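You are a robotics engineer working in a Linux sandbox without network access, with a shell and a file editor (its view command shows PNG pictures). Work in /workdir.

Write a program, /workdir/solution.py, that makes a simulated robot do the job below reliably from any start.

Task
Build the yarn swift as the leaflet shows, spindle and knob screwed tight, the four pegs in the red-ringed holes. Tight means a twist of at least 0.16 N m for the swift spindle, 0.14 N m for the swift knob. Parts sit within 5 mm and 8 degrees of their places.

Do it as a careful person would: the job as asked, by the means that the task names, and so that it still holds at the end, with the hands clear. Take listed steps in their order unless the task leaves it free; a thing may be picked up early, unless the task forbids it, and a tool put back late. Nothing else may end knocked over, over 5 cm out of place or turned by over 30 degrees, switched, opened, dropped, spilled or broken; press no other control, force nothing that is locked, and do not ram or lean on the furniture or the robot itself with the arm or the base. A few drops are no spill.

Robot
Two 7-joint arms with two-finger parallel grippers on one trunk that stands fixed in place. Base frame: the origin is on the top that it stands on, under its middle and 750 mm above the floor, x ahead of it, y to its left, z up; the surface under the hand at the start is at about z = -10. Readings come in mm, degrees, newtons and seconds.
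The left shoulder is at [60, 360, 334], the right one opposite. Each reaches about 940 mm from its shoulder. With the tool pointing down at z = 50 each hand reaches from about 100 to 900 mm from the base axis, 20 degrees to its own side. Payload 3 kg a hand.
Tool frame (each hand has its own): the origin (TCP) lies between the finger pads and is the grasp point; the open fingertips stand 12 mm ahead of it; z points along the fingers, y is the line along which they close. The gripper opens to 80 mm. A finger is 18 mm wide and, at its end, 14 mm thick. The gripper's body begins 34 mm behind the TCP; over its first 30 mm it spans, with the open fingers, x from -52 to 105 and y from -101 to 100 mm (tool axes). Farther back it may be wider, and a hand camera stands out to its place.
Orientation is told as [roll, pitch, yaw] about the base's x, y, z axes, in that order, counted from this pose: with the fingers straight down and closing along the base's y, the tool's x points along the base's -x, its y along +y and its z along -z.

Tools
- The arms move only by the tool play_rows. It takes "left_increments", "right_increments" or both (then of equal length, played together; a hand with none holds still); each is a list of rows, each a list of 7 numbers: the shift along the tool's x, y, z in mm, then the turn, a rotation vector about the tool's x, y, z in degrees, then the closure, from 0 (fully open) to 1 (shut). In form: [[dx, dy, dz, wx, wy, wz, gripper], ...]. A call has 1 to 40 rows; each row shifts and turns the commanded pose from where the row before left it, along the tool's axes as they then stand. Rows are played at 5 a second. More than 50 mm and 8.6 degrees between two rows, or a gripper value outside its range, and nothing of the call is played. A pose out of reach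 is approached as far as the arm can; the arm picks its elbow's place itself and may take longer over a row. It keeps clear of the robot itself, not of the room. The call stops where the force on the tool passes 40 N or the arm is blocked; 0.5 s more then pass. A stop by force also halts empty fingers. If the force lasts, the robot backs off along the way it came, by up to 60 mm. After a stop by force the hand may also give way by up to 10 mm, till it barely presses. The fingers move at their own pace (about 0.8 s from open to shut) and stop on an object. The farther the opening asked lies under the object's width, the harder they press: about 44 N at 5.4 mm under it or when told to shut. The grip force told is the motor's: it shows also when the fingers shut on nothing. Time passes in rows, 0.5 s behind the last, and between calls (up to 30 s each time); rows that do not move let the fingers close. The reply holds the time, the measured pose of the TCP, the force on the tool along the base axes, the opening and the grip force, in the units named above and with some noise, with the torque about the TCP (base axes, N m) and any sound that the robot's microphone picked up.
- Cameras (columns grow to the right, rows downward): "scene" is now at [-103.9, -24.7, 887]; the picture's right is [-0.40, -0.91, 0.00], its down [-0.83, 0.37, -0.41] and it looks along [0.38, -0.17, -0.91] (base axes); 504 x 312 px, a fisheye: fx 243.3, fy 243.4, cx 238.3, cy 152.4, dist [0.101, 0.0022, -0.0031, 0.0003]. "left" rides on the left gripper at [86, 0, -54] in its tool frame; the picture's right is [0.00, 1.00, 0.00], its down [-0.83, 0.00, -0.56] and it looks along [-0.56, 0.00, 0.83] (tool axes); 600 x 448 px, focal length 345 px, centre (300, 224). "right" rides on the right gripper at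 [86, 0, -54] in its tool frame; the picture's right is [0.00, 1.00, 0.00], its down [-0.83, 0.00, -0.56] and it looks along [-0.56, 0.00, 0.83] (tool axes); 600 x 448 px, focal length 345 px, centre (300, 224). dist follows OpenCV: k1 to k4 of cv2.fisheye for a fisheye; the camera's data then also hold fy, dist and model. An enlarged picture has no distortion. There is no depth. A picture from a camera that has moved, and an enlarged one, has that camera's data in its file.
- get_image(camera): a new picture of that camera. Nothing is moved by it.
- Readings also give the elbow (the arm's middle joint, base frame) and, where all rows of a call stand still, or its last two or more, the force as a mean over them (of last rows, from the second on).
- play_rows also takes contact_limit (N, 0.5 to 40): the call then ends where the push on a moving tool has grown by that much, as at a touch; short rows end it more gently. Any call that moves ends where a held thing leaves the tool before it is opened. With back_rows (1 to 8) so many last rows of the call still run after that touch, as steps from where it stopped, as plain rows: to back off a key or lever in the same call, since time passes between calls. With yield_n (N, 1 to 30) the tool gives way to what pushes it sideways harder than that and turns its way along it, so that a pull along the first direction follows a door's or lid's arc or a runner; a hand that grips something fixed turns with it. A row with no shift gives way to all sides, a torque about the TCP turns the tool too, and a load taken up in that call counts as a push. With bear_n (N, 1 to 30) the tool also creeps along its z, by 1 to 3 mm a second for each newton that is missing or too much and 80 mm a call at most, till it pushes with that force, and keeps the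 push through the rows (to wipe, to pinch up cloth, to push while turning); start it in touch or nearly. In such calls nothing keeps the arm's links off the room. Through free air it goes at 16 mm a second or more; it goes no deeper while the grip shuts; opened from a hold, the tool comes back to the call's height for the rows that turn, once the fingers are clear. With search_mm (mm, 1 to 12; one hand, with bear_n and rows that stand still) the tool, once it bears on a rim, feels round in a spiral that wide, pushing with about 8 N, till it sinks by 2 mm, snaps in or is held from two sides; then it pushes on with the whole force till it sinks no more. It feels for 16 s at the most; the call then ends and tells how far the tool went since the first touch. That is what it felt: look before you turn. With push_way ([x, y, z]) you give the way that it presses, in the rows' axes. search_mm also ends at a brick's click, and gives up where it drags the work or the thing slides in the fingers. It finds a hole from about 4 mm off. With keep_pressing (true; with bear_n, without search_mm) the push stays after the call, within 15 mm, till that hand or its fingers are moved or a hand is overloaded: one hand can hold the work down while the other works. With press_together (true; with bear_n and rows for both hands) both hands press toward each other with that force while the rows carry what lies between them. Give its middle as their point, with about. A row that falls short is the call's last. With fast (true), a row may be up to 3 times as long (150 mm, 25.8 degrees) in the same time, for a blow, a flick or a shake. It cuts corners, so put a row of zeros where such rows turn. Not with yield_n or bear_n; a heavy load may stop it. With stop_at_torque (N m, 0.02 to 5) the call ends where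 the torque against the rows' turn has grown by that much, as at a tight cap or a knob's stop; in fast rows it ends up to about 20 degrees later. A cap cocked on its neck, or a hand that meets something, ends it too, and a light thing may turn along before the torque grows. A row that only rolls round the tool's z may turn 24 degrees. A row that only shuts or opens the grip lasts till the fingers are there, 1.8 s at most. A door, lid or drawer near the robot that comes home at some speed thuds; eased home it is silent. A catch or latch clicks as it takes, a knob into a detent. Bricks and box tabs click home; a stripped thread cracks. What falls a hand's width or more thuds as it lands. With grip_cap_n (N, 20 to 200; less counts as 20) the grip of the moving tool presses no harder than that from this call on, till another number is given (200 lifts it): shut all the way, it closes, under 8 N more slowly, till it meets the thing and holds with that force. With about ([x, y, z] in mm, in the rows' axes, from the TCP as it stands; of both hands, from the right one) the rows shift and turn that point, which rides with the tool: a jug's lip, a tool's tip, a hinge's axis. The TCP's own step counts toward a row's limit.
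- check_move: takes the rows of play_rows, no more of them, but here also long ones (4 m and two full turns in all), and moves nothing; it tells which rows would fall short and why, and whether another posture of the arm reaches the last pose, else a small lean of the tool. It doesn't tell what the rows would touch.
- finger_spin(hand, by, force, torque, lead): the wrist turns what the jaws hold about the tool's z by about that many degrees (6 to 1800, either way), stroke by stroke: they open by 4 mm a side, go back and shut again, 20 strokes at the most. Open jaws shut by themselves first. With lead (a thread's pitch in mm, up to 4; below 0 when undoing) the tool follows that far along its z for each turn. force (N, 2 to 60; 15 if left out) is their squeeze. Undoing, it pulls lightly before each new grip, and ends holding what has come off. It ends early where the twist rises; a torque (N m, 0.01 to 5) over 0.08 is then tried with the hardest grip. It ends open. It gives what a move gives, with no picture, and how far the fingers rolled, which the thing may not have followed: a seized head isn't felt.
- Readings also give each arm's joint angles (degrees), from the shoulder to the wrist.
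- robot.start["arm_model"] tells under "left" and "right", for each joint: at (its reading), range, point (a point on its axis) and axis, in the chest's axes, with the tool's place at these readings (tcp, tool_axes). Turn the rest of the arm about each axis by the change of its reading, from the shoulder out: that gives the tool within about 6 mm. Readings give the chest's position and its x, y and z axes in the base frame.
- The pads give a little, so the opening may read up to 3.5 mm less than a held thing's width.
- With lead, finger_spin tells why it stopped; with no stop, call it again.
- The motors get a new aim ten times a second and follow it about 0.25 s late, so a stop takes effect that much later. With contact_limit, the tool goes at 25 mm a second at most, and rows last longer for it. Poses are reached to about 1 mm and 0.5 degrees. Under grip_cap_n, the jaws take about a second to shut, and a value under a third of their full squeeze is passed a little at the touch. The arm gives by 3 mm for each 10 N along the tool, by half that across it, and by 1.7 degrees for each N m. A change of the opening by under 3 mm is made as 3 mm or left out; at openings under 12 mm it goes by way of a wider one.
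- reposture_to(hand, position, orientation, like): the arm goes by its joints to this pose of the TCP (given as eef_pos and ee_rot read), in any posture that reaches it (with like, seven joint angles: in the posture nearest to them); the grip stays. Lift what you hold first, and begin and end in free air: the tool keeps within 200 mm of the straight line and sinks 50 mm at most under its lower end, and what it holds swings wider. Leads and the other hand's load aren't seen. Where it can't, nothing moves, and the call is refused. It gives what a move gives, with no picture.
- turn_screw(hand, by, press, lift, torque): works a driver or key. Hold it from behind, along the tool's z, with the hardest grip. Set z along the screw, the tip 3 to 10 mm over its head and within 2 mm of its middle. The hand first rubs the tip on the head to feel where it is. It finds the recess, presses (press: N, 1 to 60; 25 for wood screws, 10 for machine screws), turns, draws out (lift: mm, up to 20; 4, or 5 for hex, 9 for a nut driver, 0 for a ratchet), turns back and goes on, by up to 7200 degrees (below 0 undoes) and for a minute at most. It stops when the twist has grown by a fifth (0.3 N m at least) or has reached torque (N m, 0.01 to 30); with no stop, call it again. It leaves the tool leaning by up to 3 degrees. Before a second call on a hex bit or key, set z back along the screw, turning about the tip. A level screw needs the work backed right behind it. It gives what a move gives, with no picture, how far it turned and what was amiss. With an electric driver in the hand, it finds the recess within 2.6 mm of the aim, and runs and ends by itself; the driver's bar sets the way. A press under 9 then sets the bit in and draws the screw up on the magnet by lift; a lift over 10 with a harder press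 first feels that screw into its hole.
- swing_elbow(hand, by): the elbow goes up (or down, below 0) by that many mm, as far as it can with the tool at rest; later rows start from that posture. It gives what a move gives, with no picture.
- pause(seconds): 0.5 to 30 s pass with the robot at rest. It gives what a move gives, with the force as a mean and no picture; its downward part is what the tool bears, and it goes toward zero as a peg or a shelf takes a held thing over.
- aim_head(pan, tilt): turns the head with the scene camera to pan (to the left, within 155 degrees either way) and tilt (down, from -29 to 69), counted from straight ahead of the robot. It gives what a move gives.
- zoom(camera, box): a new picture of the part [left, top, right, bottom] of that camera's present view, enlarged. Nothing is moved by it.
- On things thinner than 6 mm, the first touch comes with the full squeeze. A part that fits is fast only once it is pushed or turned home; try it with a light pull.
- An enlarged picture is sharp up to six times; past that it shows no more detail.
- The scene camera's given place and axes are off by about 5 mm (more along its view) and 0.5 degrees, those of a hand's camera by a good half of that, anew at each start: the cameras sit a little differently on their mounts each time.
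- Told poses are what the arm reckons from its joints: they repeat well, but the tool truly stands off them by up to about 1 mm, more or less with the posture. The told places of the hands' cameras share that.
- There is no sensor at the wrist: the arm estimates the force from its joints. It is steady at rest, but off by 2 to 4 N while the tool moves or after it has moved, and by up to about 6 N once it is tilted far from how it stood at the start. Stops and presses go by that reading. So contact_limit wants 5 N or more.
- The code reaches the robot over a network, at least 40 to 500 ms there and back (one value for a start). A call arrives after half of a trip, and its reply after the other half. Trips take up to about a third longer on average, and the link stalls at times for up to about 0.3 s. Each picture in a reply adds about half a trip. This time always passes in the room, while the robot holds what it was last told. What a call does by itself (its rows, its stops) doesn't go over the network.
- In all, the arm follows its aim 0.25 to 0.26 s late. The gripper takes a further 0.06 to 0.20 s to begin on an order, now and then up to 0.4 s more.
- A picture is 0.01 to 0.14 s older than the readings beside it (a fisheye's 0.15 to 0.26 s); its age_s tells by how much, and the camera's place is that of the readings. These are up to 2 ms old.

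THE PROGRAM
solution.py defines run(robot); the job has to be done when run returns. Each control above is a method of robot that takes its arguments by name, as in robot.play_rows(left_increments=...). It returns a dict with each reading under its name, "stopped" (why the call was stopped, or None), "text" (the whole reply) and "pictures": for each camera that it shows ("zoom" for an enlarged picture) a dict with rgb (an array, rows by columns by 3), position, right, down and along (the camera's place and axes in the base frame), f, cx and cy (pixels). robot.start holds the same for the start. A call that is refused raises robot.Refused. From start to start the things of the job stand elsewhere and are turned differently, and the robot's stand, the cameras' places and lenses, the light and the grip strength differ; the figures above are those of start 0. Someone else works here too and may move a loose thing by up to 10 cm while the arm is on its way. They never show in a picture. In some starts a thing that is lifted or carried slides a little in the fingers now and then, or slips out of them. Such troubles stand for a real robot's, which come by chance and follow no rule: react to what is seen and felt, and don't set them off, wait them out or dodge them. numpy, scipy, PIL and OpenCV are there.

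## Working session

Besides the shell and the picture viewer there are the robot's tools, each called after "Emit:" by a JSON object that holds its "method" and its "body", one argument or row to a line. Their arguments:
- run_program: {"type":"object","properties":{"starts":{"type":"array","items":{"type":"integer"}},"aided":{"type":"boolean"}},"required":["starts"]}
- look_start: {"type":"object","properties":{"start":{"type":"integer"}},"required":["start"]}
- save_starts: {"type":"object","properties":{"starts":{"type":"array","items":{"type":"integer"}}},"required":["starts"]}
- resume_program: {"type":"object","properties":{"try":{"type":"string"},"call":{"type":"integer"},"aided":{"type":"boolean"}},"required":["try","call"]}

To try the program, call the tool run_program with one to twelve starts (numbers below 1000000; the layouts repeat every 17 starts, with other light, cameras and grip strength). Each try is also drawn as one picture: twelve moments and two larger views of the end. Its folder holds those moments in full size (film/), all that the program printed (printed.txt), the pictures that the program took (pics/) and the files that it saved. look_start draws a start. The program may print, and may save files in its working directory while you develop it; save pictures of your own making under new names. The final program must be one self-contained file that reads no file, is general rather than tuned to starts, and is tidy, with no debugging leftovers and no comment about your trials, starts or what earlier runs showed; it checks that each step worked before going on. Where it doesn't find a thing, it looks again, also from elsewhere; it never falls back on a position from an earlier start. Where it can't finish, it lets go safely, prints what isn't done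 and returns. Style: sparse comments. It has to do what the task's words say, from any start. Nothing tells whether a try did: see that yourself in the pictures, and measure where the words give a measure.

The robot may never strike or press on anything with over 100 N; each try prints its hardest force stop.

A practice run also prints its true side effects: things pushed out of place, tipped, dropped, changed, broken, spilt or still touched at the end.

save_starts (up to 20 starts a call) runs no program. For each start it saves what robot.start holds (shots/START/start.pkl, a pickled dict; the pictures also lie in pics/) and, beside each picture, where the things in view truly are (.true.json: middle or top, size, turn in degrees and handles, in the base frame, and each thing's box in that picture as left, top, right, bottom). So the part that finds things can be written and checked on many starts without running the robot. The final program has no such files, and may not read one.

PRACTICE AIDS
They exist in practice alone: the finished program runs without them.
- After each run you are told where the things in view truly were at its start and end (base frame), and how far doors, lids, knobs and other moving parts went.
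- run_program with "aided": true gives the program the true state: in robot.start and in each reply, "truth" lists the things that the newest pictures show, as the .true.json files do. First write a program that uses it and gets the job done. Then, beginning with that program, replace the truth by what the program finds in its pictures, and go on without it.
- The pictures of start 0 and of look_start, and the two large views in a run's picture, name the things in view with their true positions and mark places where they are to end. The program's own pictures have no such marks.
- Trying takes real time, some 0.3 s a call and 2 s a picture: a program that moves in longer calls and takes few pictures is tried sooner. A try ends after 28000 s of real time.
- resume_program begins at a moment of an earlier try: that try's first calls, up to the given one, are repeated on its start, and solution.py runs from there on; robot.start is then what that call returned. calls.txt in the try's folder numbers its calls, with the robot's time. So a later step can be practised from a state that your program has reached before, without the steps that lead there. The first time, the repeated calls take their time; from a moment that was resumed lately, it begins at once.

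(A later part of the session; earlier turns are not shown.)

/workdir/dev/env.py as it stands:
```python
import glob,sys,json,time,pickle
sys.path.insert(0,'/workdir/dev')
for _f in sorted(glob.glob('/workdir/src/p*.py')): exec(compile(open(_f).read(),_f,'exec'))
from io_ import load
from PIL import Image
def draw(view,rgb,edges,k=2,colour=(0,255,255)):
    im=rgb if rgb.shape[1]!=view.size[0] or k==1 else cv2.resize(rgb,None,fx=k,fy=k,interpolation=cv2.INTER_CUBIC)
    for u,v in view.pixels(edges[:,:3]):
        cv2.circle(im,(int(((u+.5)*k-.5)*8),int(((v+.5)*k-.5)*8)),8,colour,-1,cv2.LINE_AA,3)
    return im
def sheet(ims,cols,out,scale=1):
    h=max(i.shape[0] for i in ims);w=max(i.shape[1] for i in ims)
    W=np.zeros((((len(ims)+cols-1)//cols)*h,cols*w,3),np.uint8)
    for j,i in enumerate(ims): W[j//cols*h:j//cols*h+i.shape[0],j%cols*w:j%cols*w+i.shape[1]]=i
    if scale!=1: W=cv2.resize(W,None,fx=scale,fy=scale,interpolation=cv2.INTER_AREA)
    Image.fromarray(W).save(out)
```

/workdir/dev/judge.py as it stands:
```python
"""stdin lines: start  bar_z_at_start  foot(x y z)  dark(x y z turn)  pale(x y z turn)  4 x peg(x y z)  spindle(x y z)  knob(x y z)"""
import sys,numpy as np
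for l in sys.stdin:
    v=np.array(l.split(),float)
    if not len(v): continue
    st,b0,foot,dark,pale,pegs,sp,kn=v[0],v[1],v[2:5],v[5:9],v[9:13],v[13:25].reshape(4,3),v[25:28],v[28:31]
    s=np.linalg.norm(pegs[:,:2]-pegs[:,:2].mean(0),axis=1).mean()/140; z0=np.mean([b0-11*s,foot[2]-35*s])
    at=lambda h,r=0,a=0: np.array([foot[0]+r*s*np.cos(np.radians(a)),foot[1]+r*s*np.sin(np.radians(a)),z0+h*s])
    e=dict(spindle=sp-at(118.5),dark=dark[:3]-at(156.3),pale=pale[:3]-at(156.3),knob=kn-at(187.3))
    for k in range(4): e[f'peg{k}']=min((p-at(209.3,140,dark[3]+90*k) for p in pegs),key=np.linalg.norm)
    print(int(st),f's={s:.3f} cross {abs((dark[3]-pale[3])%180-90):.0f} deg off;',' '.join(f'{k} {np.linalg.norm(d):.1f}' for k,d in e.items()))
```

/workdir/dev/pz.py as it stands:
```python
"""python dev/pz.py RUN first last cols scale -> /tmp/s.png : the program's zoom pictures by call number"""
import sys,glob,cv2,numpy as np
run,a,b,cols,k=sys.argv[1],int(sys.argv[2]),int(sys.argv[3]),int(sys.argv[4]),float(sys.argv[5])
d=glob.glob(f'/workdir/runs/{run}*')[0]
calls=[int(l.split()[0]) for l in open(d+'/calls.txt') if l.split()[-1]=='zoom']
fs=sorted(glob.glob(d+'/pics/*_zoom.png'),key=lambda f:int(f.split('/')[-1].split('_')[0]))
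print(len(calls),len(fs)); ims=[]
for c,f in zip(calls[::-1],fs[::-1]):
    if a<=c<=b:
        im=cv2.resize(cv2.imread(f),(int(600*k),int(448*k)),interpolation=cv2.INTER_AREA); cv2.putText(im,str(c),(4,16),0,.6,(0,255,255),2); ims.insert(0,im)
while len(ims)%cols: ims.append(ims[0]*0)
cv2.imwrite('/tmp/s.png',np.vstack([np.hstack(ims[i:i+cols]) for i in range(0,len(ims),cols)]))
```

```bash
cd /workdir && cat dev/trial.py
```

```text
"""Practice wrapper: logs what the job does, saves small copies of the fitted pictures."""
exec(open('/workdir/dev/env.py').read()); exec(open('/workdir/dev/aid.py').read())
import os,traceback,builtins
np.set_printoptions(precision=1,suppress=True,linewidth=200)
LOG=[]; J=[None]; STOP=dict(setbacks=99,built=99)
class Halt(Exception): pass
def log(*a):
    with open('log.txt','a') as f: print('%4d'%J[0].spy.calls,*a,file=f)
def wrap(cls,name,before=None,after=None):
    f=getattr(cls,name)
    def g(self,*a,**k):
        m=before(self,*a,**k) if before else None
        r=f(self,*a,**k)
        if after: after(self,m,r,*a,**k)
        return r
    setattr(cls,name,g)
def d6(T): return np.r_[T[:3,3],rotvec(T)]
_init=Setback.__init__
def _sb(self,*a): Exception.__init__(self,*a); log('SETBACK',*a); keep(J[0]); STOP['setbacks']-=1
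Setback.__init__=_sb
wrap(Job,'orient',None,lambda s,m,r:log('orient',round(s.table,1),round(s.scale,3),s.built[0].spot,[np.r_[(a.mount_error@a.mount-a.mount)[:3,3],rotvec(a.mount_error)*10] for a in s.arms]))
wrap(Job,'calibrate',None,lambda s,m,r,a,f:log(' cal',a.name,r and '%s %.3f %.2f'%(r.spot,r.scale,r.score)))
wrap(Job,'track',lambda s,a,t:(t.middle,t.score),lambda s,m,r,a,t:log(' track',a.name[0],t.form,bool(r),'%.2f>%.2f'%(m[1],t.score),t.middle,t.middle-m[0]))
wrap(Job,'inspect',lambda s,a,*v:a.hold,lambda s,m,r,a,*v:log(' inspect'+'2'*len(v),a.load.kind,'%.2f'%a.load.score,d6(a.hold@inv(m))))
wrap(Job,'watch',lambda s,a,k:(s.seat(k),s.cross),lambda s,m,r,a,k:log(' watch',k,'%.2f'%FIT[0],(s.seat(k)-m[0])[:2,3],'%.1f'%(s.cross-m[1]),'dz %.1f'%(r[1]-m[0])[2,3]))
wrap(Job,'measure',None,lambda s,m,r,v,seat,t,*h:log(' measure',t.kind,'%.2f %.1f'%(t.score,r),'true',true_proud(s,t,seat)))
wrap(Arm,'lower',None,lambda s,m,r,*a:log(' short %.1f'%r))
def true_proud(s,t,seat):
    key={'washer':'brass','peg':'skein'}.get(t.kind,t.kind.split()[0]); T=[u for u in getattr(s.spy,'truth',[]) if key in u['name']]
    if not T: return None
    u=min(T,key=lambda u:norm(u['centre']-seat[:3,3]))
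    return '%.1f'%(u['centre'][2]-seat[2,3]-s.scale*(22 if t.is_bar else t.shape.h[-1])/2),u['tilt']
wrap(Job,'take',lambda s,t,o:log('take',t.kind,o.arm.name,'cost %.0f'%o.cost,'tilt %.0f'%lean(o.pose@o.grip.pose@DOWN),'grip %d skew %d'%([np.allclose(o.grip.pose,g.pose) for g in grips(t)].index(True),o.grip.skew),o.path[0],o.posture.round()))
wrap(Job,'insert',lambda s,t,o,*a:log('insert',t.kind,o.arm.name,'cost %.0f'%o.cost,o.path[0],o.posture.round()))
wrap(Job,'close_on',None,lambda s,m,r,a,t,g:log(' gap %.1f of %.1f'%(a.gap,g.width),a.reading('gripper_force'),a.reading('wrist_force')))
wrap(Job,'hand_over',lambda s,a:log('hand_over',a.name))
wrap(Job,'set_down',lambda s,a,*x:log('set_down',a.name))
wrap(Job,'choose_cross',None,lambda s,m,r:log('cross',s.cross,r))
wrap(Job,'twist',lambda s,a,t:s.spy.calls,lambda s,m,r,a,t:log(' twist %.2f'%r,(s.spy.calls-m)//6))
def _added(s,m,r,k):
    log('ADDED',k,'t=%.0f'%s.readings['time'])
    if len(s.built)>STOP['built']: raise Halt
wrap(Job,'add',None,_added)
def _rec(s):
    if STOP['setbacks']<0: raise Halt
wrap(Job,'recover',_rec)
FIT=[0]; GAP={}; _fit=fit
def fit(view,things,spread,reach,pivot,solids=(),starts=(np.eye(4),)):
    move,score=_fit(view,things,spread,reach,pivot,solids,starts); FIT[0]=score
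    if view.size[0]<1000 and score>=getattr(view,'best',0):
        view.best=score; im=rgb_of(view).copy()
        for t in things: im=draw(view,im,view.expected_edges(t,list(solids),move),1,(0,200,255))
        Image.fromarray(im).save('v/%04d.jpg'%J[0].spy.calls,quality=80)
    return move,score
def keep(job): pickle.dump(snapshot(job),open('s/%04d.pkl'%job.spy.calls,'wb'))
RESUME=[]
_jinit=Job.__init__
def _ji(self,robot):
    if RESUME:
        pics={n:robot.get_image(camera=n)['pictures'][n] for n in SIDES}
        robot.start=dict(robot.pause(seconds=.5),pictures=pics)
    _jinit(self,robot); J[0]=self; os.makedirs('v',exist_ok=True); os.makedirs('s',exist_ok=True); self.spy=spy=spy_on(self)
    if RESUME: restore(self,state_at(*RESUME)); spy.calls=RESUME[1]+3
    def call(name,**k):
        keep(self)
        try: r=spy(name,**k)
        except robot.Refused as e: log('  refused',name,str(e)[:150]); raise
        if r.get('stopped'): log('  stopped',name,r['stopped'][11:].replace(' hand','').replace('the ','')[:36])
        for a in self.arms:
            if a.load and a.closure==1 and abs(a.gap-GAP.get(a.name,0))>1.2: log('  GAP',a.name,a.load.kind,GAP.get(a.name),a.gap,name,a.tool[:3,3])
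            GAP[a.name]=a.gap
        for line in r['text'].split('\n'):
            if 'sound' in line or 'heard' in line: log('  ',line[:150])
        return r
    self.call=call
Job.__init__=_ji
_run=run
def run(robot):
    try: _run(robot)
    except Halt: pass
    except Exception: log(traceback.format_exc()); raise
    try: verdict(robot)
    except Exception as e: builtins.print('no verdict',repr(e)[:50])
    L=open('log.txt').read().split('\n')
def verdict(robot):
    T=robot.get_image(camera='scene').get('truth'); j=J[0]
    if not T or len(j.built)<10: return
    foot=[t for t in T if 'foot' in t['name']][0]; z0=foot['foot_top_z'][0]; out=[]
    for key,h in (('spindle',118.5),('brass',143.3),('dark',156.3),('pale',156.3),('knob',187.3),('skein',209.3)):
        for t in T:
            if key in t['name']: out.append('%s %.0f/%.0f/%d'%(key[:2],norm(np.subtract(t['centre'],foot['centre'])[:2])-(key=='skein')*140*j.scale,t['centre'][2]-z0-h*j.scale,t['tilt']))
    log('VERDICT',*out)
wrap(Job,'turn_cross',lambda s,t:s.cross,lambda s,m,r,t:log('turn_cross',r,'%.0f>%.0f'%(m,s.cross)))
_clings=Job.clings
def _cl(arm,peg):
    r=_clings(arm,peg); log(' clings',r,'%.2f'%FIT[0],d6(inv(arm.tool)@MOVE[0]@arm.tool)); return r
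Job.clings=staticmethod(_cl)
MOVE=[0]; _fit2=fit
def fit(*a,**k):
    r=_fit2(*a,**k); MOVE[0]=r[0]; return r
wrap(Job,'rock',lambda s,a,p,an:log('rock',an))
wrap(Job,'ease_out',lambda s,a,b:len(a.trail),lambda s,m,r,a,b:len(a.trail)>m and log('ease_out',a.trail[-1]-a.tool[:3,3]))
```

```bash
cd /workdir && python dev/pz.py 069_start233 321 358 4 .5
```

```text
139 139
```

View /tmp/s.png

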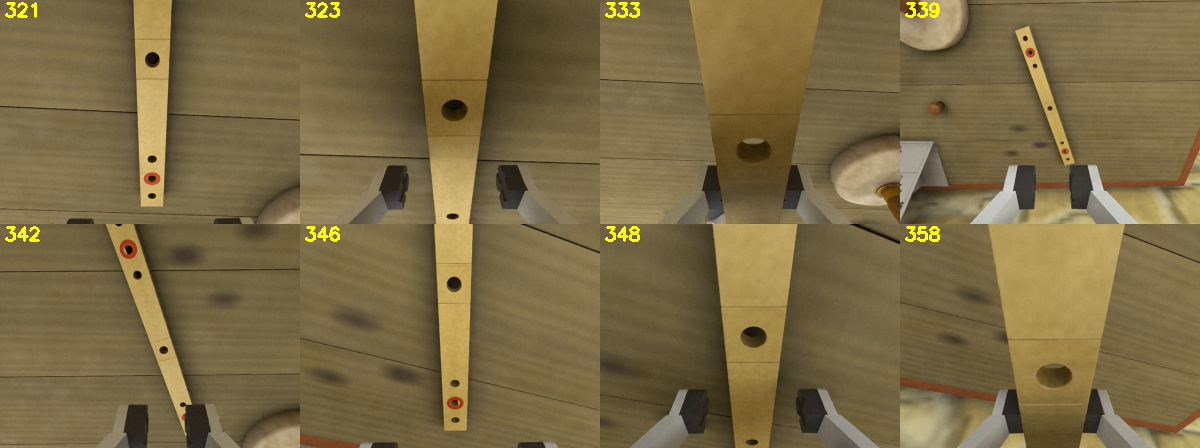

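```bash
cd /workdir && sed -n 425,610p runs/069_start235/calls.txt | awk '{printf "%s:%s:%s ", $1,$2,substr($4,1,4)} END{print ""}' | fold -w 220; python dev/pz.py 069_start235 440 607 8 .27
```

```text
425:714.6:play 426:716.4:play 427:719.1:play 428:720.4:play 429:721.3:play 430:722.1:play 431:723.0:play 432:723.9:play 433:725.3:play 434:726.8:play 435:728.7:play 436:735.5:play 437:737.2:repo 438:738.8:repo 439:739.7:
play 440:739.9:zoom 441:745.8:play 442:745.9:zoom 443:747.2:play 444:748.3:play 445:749.4:play 446:752.2:play 447:753.3:play 448:754.4:play 449:756.1:play 450:757.7:play 451:760.4:play 452:760.6:zoom 453:763.1:repo 454:7
65.4:repo 455:766.3:play 456:766.5:zoom 457:766.8:zoom 458:770.5:play 459:770.7:zoom 460:771.2:zoom 461:773.6:play 462:774.6:play 463:775.7:play 464:779.6:play 465:783.2:play 466:785.0:play 467:786.5:play 468:786.6:zoom 
469:787.2:zoom 470:789.4:play 471:791.4:play 472:796.7:play 473:799.1:repo 474:801.2:repo 475:802.5:repo 476:809.2:play 477:811.2:repo 478:812.1:play 479:812.3:zoom 480:815.3:play 481:816.1:play 482:817.0:play 483:818.7:
play 484:826.3:play 485:828.1:repo 486:829.8:repo 487:831.6:repo 488:832.5:play 489:834.5:repo 490:836.4:repo 491:837.2:play 492:837.4:zoom 493:843.3:play 494:843.5:zoom 495:844.7:play 496:845.7:play 497:846.8:play 498:8
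49.6:play 499:850.7:play 500:851.8:play 501:853.5:play 502:855.2:play 503:857.8:play 504:858.0:zoom 505:860.4:repo 506:862.6:repo 507:863.5:play 508:863.7:zoom 509:864.1:zoom 510:867.8:play 511:868.0:zoom 512:868.3:zoom 
513:871.0:play 514:872.1:play 515:873.2:play 516:877.1:play 517:880.4:play 518:882.2:play 519:883.7:play 520:883.9:zoom 521:884.5:zoom 522:886.7:play 523:888.4:play 524:893.1:play 525:895.1:repo 526:896.0:play 527:898.0:
repo 528:899.9:repo 529:900.8:play 530:901.0:zoom 531:906.8:play 532:907.0:zoom 533:908.2:play 534:909.3:play 535:910.4:play 536:913.2:play 537:914.3:play 538:915.3:play 539:917.0:play 540:918.7:play 541:921.4:play 542:9
21.6:zoom 543:924.8:repo 544:925.7:play 545:925.9:zoom 546:926.2:zoom 547:930.0:play 548:930.2:zoom 549:930.6:zoom 550:933.1:play 551:934.2:play 552:935.3:play 553:939.4:play 554:943.2:play 555:945.3:play 556:946.8:play 
557:946.9:zoom 558:947.5:zoom 559:949.9:play 560:951.6:play 561:954.9:play 562:956.8:repo 563:958.1:repo 564:960.2:repo 565:965.7:play 566:967.1:repo 567:968.0:play 568:968.2:zoom 569:974.4:play 570:974.6:zoom 571:975.8:
play 572:976.9:play 573:978.0:play 574:980.8:play 575:981.9:play 576:983.1:play 577:984.8:play 578:986.5:play 579:989.2:play 580:989.5:zoom 581:992.5:repo 582:993.4:play 583:993.7:zoom 584:994.0:zoom 585:997.7:play 586:9
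97.8:zoom 587:998.1:zoom 588:1000.5:play 589:1001.6:play 590:1002.7:play 591:1006.6:play 592:1010.4:play 593:1012.5:play 594:1013.8:play 595:1014.0:zoom 596:1014.6:zoom 597:1016.8:play 598:1018.4:play 599:1020.7:repo 600
:1023.1:repo 601:1024.0:play 
134 134
```

View /tmp/s.png

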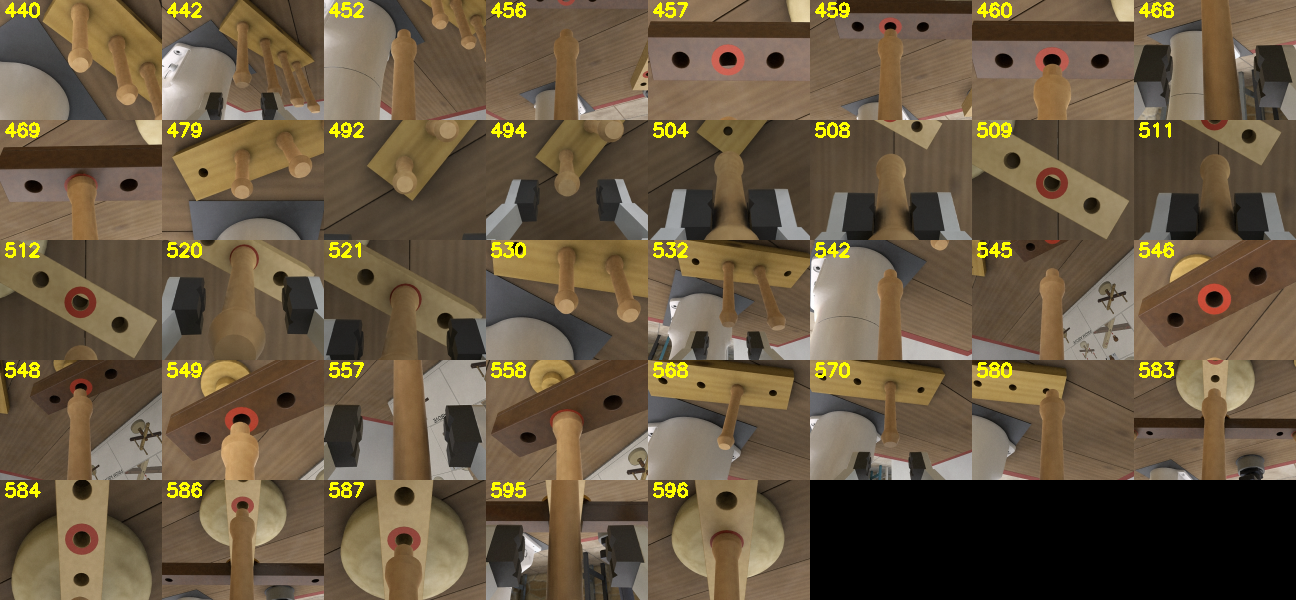

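View /workdir/runs/069_start235/film.png

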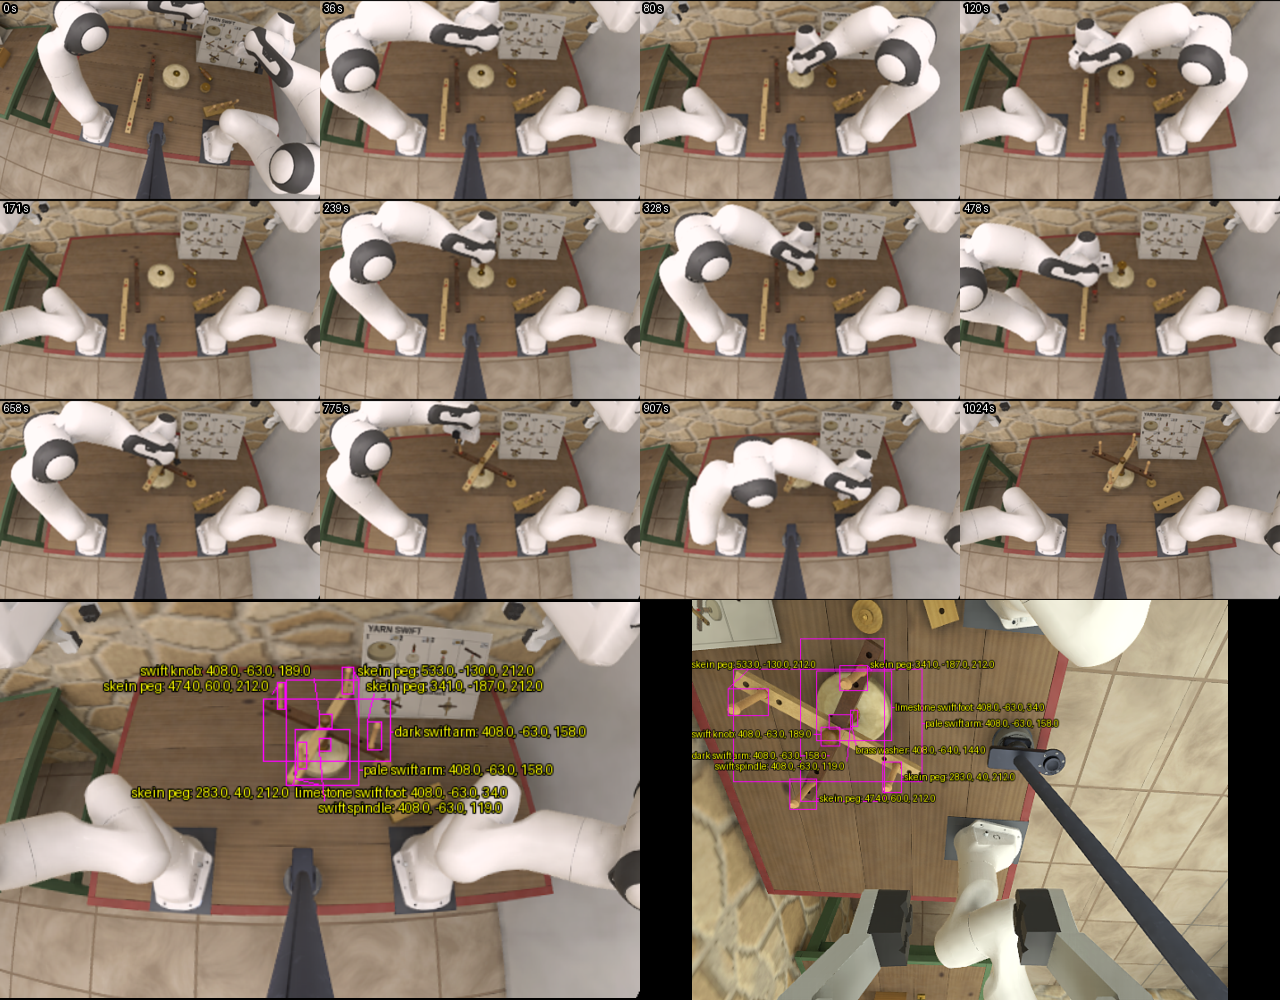

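Emit:
{"method": "run_program", "body": {
  "starts": [238,239,240,241,242,243]
}}

```text
start 238: the program ran to its end; ended at 1166 s after 669 calls; force stops 0; side effects: none; picture: runs/070_start238/film.png
truly, at the start (base frame, mm): limestone swift foot middle [281.0, -1.0, 27.0], turned 4.0 degrees; brass washer middle [466.0, -21.0, 18.0], turned -75.0 degrees; dark swift arm middle [333.0, 203.0, 2.0], turned 3.0 degrees; pale swift arm middle [382.0, 384.0, 2.0], turned 4.0 degrees; skein peg middle [278.0, -253.0, 57.0], turned -102.0 degrees; skein peg middle [267.0, -305.0, 57.0], turned -102.0 degrees; skein peg middle [255.0, -356.0, 57.0], turned -102.0 degrees; skein peg middle [244.0, -408.0, 57.0], turned -102.0 degrees; swift spindle middle [38.0, -211.0, 9.0], turned 63.0 degrees; swift knob middle [448.0, -295.0, 9.0], turned 8.0 degrees; washer block middle [466.0, -21.0, 7.0], turned -75.0 degrees; leaflet middle [663.0, -336.0, 127.0], turned -100.0 degrees; peg block middle [261.0, -331.0, 1.0], turned -102.0 degrees
truly, at the end (base frame, mm): limestone swift foot middle [281.0, -1.0, 27.0], turned 3.0 degrees; dark swift arm middle [281.0, 0.0, 156.0], turned -135.0 degrees; pale swift arm middle [281.0, 0.0, 156.0], turned 135.0 degrees; skein peg middle [385.0, 103.0, 212.0], turned 150.0 degrees; skein peg middle [177.0, 103.0, 213.0], turned -57.0 degrees; skein peg middle [177.0, -104.0, 212.0], turned 150.0 degrees; skein peg middle [384.0, -104.0, 212.0], turned 180.0 degrees; swift spindle middle [281.0, -1.0, 116.0], turned -43.0 degrees; swift knob middle [281.0, -1.0, 189.0], turned 21.0 degrees
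Trying again: the spindle slid in the fingers.
The spindle is tight: it withstands 0.26 N m.
The knob is tight: it withstands 0.27 N m.
The swift is built.

start 239: the program ran to its end; ended at 1092 s after 635 calls; force stops 0; side effects: none; picture: runs/070_start239/film.png
truly, at the start (base frame, mm): limestone swift foot middle [408.0, 264.0, 25.0], turned 91.0 degrees; brass washer middle [413.0, 108.0, 17.0], turned -70.0 degrees; dark swift arm middle [335.0, 427.0, 3.0], turned 13.0 degrees; pale swift arm middle [185.0, 520.0, 3.0], turned 0.0 degrees; skein peg middle [141.0, -7.0, 51.0], turned -86.0 degrees; skein peg middle [145.0, -53.0, 51.0], turned -86.0 degrees; skein peg middle [148.0, -100.0, 51.0], turned -86.0 degrees; skein peg middle [152.0, -146.0, 51.0], turned -86.0 degrees; swift spindle middle [387.0, -139.0, 10.0], turned 60.0 degrees; swift knob middle [234.0, 188.0, 10.0], turned 67.0 degrees; leaflet middle [658.0, 146.0, 119.0], turned -82.0 degrees; washer block middle [413.0, 108.0, 8.0], turned -70.0 degrees
truly, at the end (base frame, mm): limestone swift foot middle [408.0, 264.0, 25.0], turned 91.0 degrees; dark swift arm middle [408.0, 263.0, 138.0], turned -30.0 degrees; pale swift arm middle [408.0, 264.0, 138.0], turned 60.0 degrees; skein peg middle [297.0, 327.0, 188.0], turned 154.0 degrees; skein peg middle [472.0, 376.0, 187.0], turned -147.0 degrees; skein peg middle [345.0, 153.0, 187.0], turned 124.0 degrees; skein peg middle [520.0, 200.0, 187.0], turned -26.0 degrees; swift spindle middle [408.0, 264.0, 103.0], turned -45.0 degrees; swift knob middle [408.0, 264.0, 167.0], turned -44.0 degrees
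The spindle is tight: it withstands 0.39 N m.
The knob is tight: it withstands 0.24 N m.
The swift is built.

start 240: the program ran to its end; ended at 1069 s after 662 calls; force stops 0; side effects: none; picture: runs/070_start240/film.png
truly, at the start (base frame, mm): limestone swift foot middle [361.0, 22.0, 30.0], turned 120.0 degrees; brass washer middle [178.0, -97.0, 21.0], turned -131.0 degrees; dark swift arm middle [410.0, 174.0, 6.0], turned -40.0 degrees; pale swift arm middle [429.0, 383.0, 6.0], turned 169.0 degrees; skein peg middle [69.0, -130.0, 58.0], turned -136.0 degrees; skein peg middle [34.0, -165.0, 58.0], turned -136.0 degrees; skein peg middle [-2.0, -200.0, 58.0], turned -136.0 degrees; skein peg middle [-37.0, -234.0, 58.0], turned -136.0 degrees; swift spindle middle [165.0, 43.0, 13.0], turned -135.0 degrees; swift knob middle [129.0, -208.0, 13.0], turned -165.0 degrees; leaflet middle [289.0, -413.0, 136.0], turned -124.0 degrees
truly, at the end (base frame, mm): limestone swift foot middle [361.0, 22.0, 30.0], turned 120.0 degrees; brass washer middle [361.0, 22.0, 137.0], turned -42.0 degrees; dark swift arm middle [360.0, 22.0, 150.0], turned -104.0 degrees; pale swift arm middle [360.0, 22.0, 150.0], turned 166.0 degrees; skein peg middle [227.0, 55.0, 203.0], turned -178.0 degrees; skein peg middle [394.0, 154.0, 203.0], turned 0.0 degrees; skein peg middle [326.0, -112.0, 203.0], turned 120.0 degrees; skein peg middle [495.0, -12.0, 203.0], turned 91.0 degrees; swift spindle middle [361.0, 22.0, 113.0], turned 29.0 degrees; swift knob middle [361.0, 22.0, 181.0], turned -88.0 degrees
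The spindle is tight: it withstands 0.24 N m.
The knob is tight: it withstands 0.24 N m.
The swift is built.

start 241: the program ran to its end; ended at 1077 s after 660 calls; force stops 0; side effects: none; picture: runs/070_start241/film.png
truly, at the start (base frame, mm): limestone swift foot middle [357.0, 127.0, 28.0], turned 87.0 degrees; brass washer middle [272.0, -65.0, 20.0], turned -77.0 degrees; dark swift arm middle [319.0, 285.0, 6.0], turned -174.0 degrees; pale swift arm middle [368.0, 454.0, 6.0], turned 175.0 degrees; skein peg middle [90.0, -72.0, 54.0], turned -57.0 degrees; skein peg middle [116.0, -111.0, 54.0], turned -57.0 degrees; skein peg middle [141.0, -150.0, 54.0], turned -57.0 degrees; skein peg middle [167.0, -189.0, 54.0], turned -57.0 degrees; swift spindle middle [382.0, -141.0, 12.0], turned -79.0 degrees; swift knob middle [281.0, -147.0, 12.0], turned 67.0 degrees; leaflet middle [671.0, -177.0, 122.0], turned -104.0 degrees
truly, at the end (base frame, mm): limestone swift foot middle [357.0, 128.0, 28.0], turned 87.0 degrees; dark swift arm middle [357.0, 127.0, 141.0], turned -29.0 degrees; pale swift arm middle [357.0, 127.0, 141.0], turned 61.0 degrees; skein peg middle [420.0, 239.0, 190.0], turned -27.0 degrees; skein peg middle [470.0, 64.0, 190.0], turned 124.0 degrees; skein peg middle [294.0, 15.0, 190.0], turned -87.0 degrees; skein peg middle [246.0, 189.0, 191.0], turned 4.0 degrees; swift spindle middle [357.0, 128.0, 106.0], turned 180.0 degrees; swift knob middle [357.0, 128.0, 170.0], turned -28.0 degrees
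The spindle is tight: it withstands 0.21 N m.
The knob is tight: it withstands 0.20 N m.
Trying again: the swift is not where it was.
The swift is built.

start 242: the program ran to its end; ended at 1183 s after 624 calls; force stops 0; side effects: none; picture: runs/070_start242/film.png
truly, at the start (base frame, mm): limestone swift foot middle [198.0, 162.0, 32.0], turned 159.0 degrees; brass washer middle [432.0, 9.0, 23.0], turned -58.0 degrees; dark swift arm middle [354.0, 406.0, 7.0], turned 173.0 degrees; pale swift arm middle [479.0, 548.0, 7.0], turned -177.0 degrees; skein peg middle [264.0, -20.0, 63.0], turned -85.0 degrees; skein peg middle [268.0, -74.0, 63.0], turned -85.0 degrees; skein peg middle [273.0, -128.0, 63.0], turned -85.0 degrees; skein peg middle [278.0, -182.0, 63.0], turned -85.0 degrees; swift spindle middle [405.0, -155.0, 14.0], turned -107.0 degrees; swift knob middle [188.0, -2.0, 14.0], turned -47.0 degrees; leaflet middle [688.0, -143.0, 126.0], turned -78.0 degrees; washer block middle [432.0, 9.0, 12.0], turned -58.0 degrees; peg block middle [271.0, -101.0, 6.0], turned -85.0 degrees
truly, at the end (base frame, mm): limestone swift foot middle [198.0, 162.0, 32.0], turned 159.0 degrees; dark swift arm middle [198.0, 162.0, 164.0], turned 74.0 degrees; pale swift arm middle [198.0, 162.0, 164.0], turned 164.0 degrees; skein peg middle [240.0, 307.0, 221.0], turned -132.0 degrees; skein peg middle [53.0, 204.0, 221.0], turned 168.0 degrees; skein peg middle [157.0, 19.0, 221.0], turned 19.0 degrees; skein peg middle [341.0, 121.0, 221.0], turned 168.0 degrees; swift spindle middle [198.0, 162.0, 123.0], turned -143.0 degrees; swift knob middle [198.0, 162.0, 197.0], turned -59.0 degrees
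Trying again: the spindle slipped out.
The spindle is tight: it withstands 0.32 N m.
The knob is tight: it withstands 0.25 N m.
The swift is built.

start 243: the program ran to its end; ended at 1124 s after 624 calls; force stops 0; side effects: none; picture: runs/070_start243/film.png
truly, at the start (base frame, mm): limestone swift foot middle [386.0, 263.0, 30.0], turned -108.0 degrees; brass washer middle [450.0, 87.0, 21.0], turned -113.0 degrees; dark swift arm middle [333.0, 411.0, 5.0], turned 5.0 degrees; pale swift arm middle [383.0, 562.0, 5.0], turned 20.0 degrees; skein peg middle [160.0, 39.0, 59.0], turned -104.0 degrees; skein peg middle [147.0, -11.0, 59.0], turned -104.0 degrees; skein peg middle [135.0, -61.0, 59.0], turned -104.0 degrees; skein peg middle [122.0, -111.0, 59.0], turned -104.0 degrees; swift spindle middle [438.0, -66.0, 13.0], turned 91.0 degrees; swift knob middle [241.0, 193.0, 13.0], turned -5.0 degrees; leaflet middle [664.0, 66.0, 122.0], turned -79.0 degrees; washer block middle [450.0, 87.0, 11.0], turned -113.0 degrees
truly, at the end (base frame, mm): limestone swift foot middle [386.0, 263.0, 30.0], turned -108.0 degrees; brass washer middle [385.0, 264.0, 141.0], turned -52.0 degrees; dark swift arm middle [386.0, 264.0, 154.0], turned -120.0 degrees; pale swift arm middle [386.0, 264.0, 154.0], turned -30.0 degrees; skein peg middle [265.0, 335.0, 209.0], turned 162.0 degrees; skein peg middle [458.0, 388.0, 209.0], turned -46.0 degrees; skein peg middle [315.0, 142.0, 209.0], turned 165.0 degrees; skein peg middle [509.0, 193.0, 209.0], turned -15.0 degrees; swift spindle middle [386.0, 263.0, 116.0], turned 14.0 degrees; swift knob middle [386.0, 263.0, 186.0], turned 104.0 degrees
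The spindle is tight: it withstands 0.21 N m.
The knob is tight: it withstands 0.23 N m.
The swift is built.
```

```bash
cd /workdir && python dev/judge.py <<'EOF'
238 2 281 -1 27 281 0 156 -135 281 0 156 135 385 103 212 177 103 213 177 -104 212 384 -104 212 281 -1 116 281 -1 189
239 3 408 264 25 408 263 138 -30 408 264 138 60 297 327 188 472 376 187 345 153 187 520 200 187 408 264 103 408 264 167
240 6 361 22 30 360 22 150 -104 360 22 150 166 227 55 203 394 154 203 326 -112 203 495 -12 203 361 22 113 361 22 181
241 6 357 128 28 357 127 141 -29 357 127 141 61 420 239 190 470 64 190 294 15 190 246 189 191 357 128 106 357 128 170
242 7 198 162 32 198 162 164 74 198 162 164 164 240 307 221 53 204 221 157 19 221 341 121 221 198 162 123 198 162 197
243 5 386 263 30 386 264 154 -120 386 264 154 -30 265 335 209 458 388 209 315 142 209 509 193 209 386 263 116 386 263 186
EOF
python - <<'EOF'
import cv2,numpy as np,glob
ims=[]
for d in sorted(glob.glob('/workdir/runs/069_*')+glob.glob('/workdir/runs/070_*')):
    im=cv2.imread(d+'/film.png')[600:,690:1230]
    im=cv2.resize(im,(432,320),interpolation=cv2.INTER_AREA); cv2.putText(im,d[-3:],(4,20),0,.7,(255,255,0),2); ims.append(im)
cv2.imwrite('/tmp/e.png',np.vstack([np.hstack(ims[i:i+4]) for i in range(0,12,4)]))
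EOF
python dev/pz.py 070_start241 490 660 8 .27
```

```text
238 s=1.047 cross 0 deg off; spindle 1.5 dark 2.2 pale 2.2 knob 2.5 peg0 2.6 peg1 2.6 peg2 2.5 peg3 3.5
239 s=0.917 cross 0 deg off; spindle 1.5 dark 2.1 pale 1.8 knob 2.4 peg0 2.4 peg1 2.4 peg2 3.5 peg3 2.5
240 s=0.984 cross 0 deg off; spindle 1.1 dark 1.3 pale 1.3 knob 1.4 peg0 2.5 peg1 1.9 peg2 2.4 peg3 1.8
241 s=0.917 cross 0 deg off; spindle 1.4 dark 2.0 pale 2.0 knob 2.3 peg0 2.9 peg1 2.6 peg2 3.6 peg3 2.4
242 s=1.070 cross 0 deg off; spindle 1.3 dark 1.8 pale 1.8 knob 1.6 peg0 2.4 peg1 2.4 peg2 2.4 peg3 2.4
243 s=1.012 cross 0 deg off; spindle 1.8 dark 1.9 pale 1.9 knob 2.2 peg0 3.4 peg1 3.1 peg2 3.9 peg3 3.6
140 140
```

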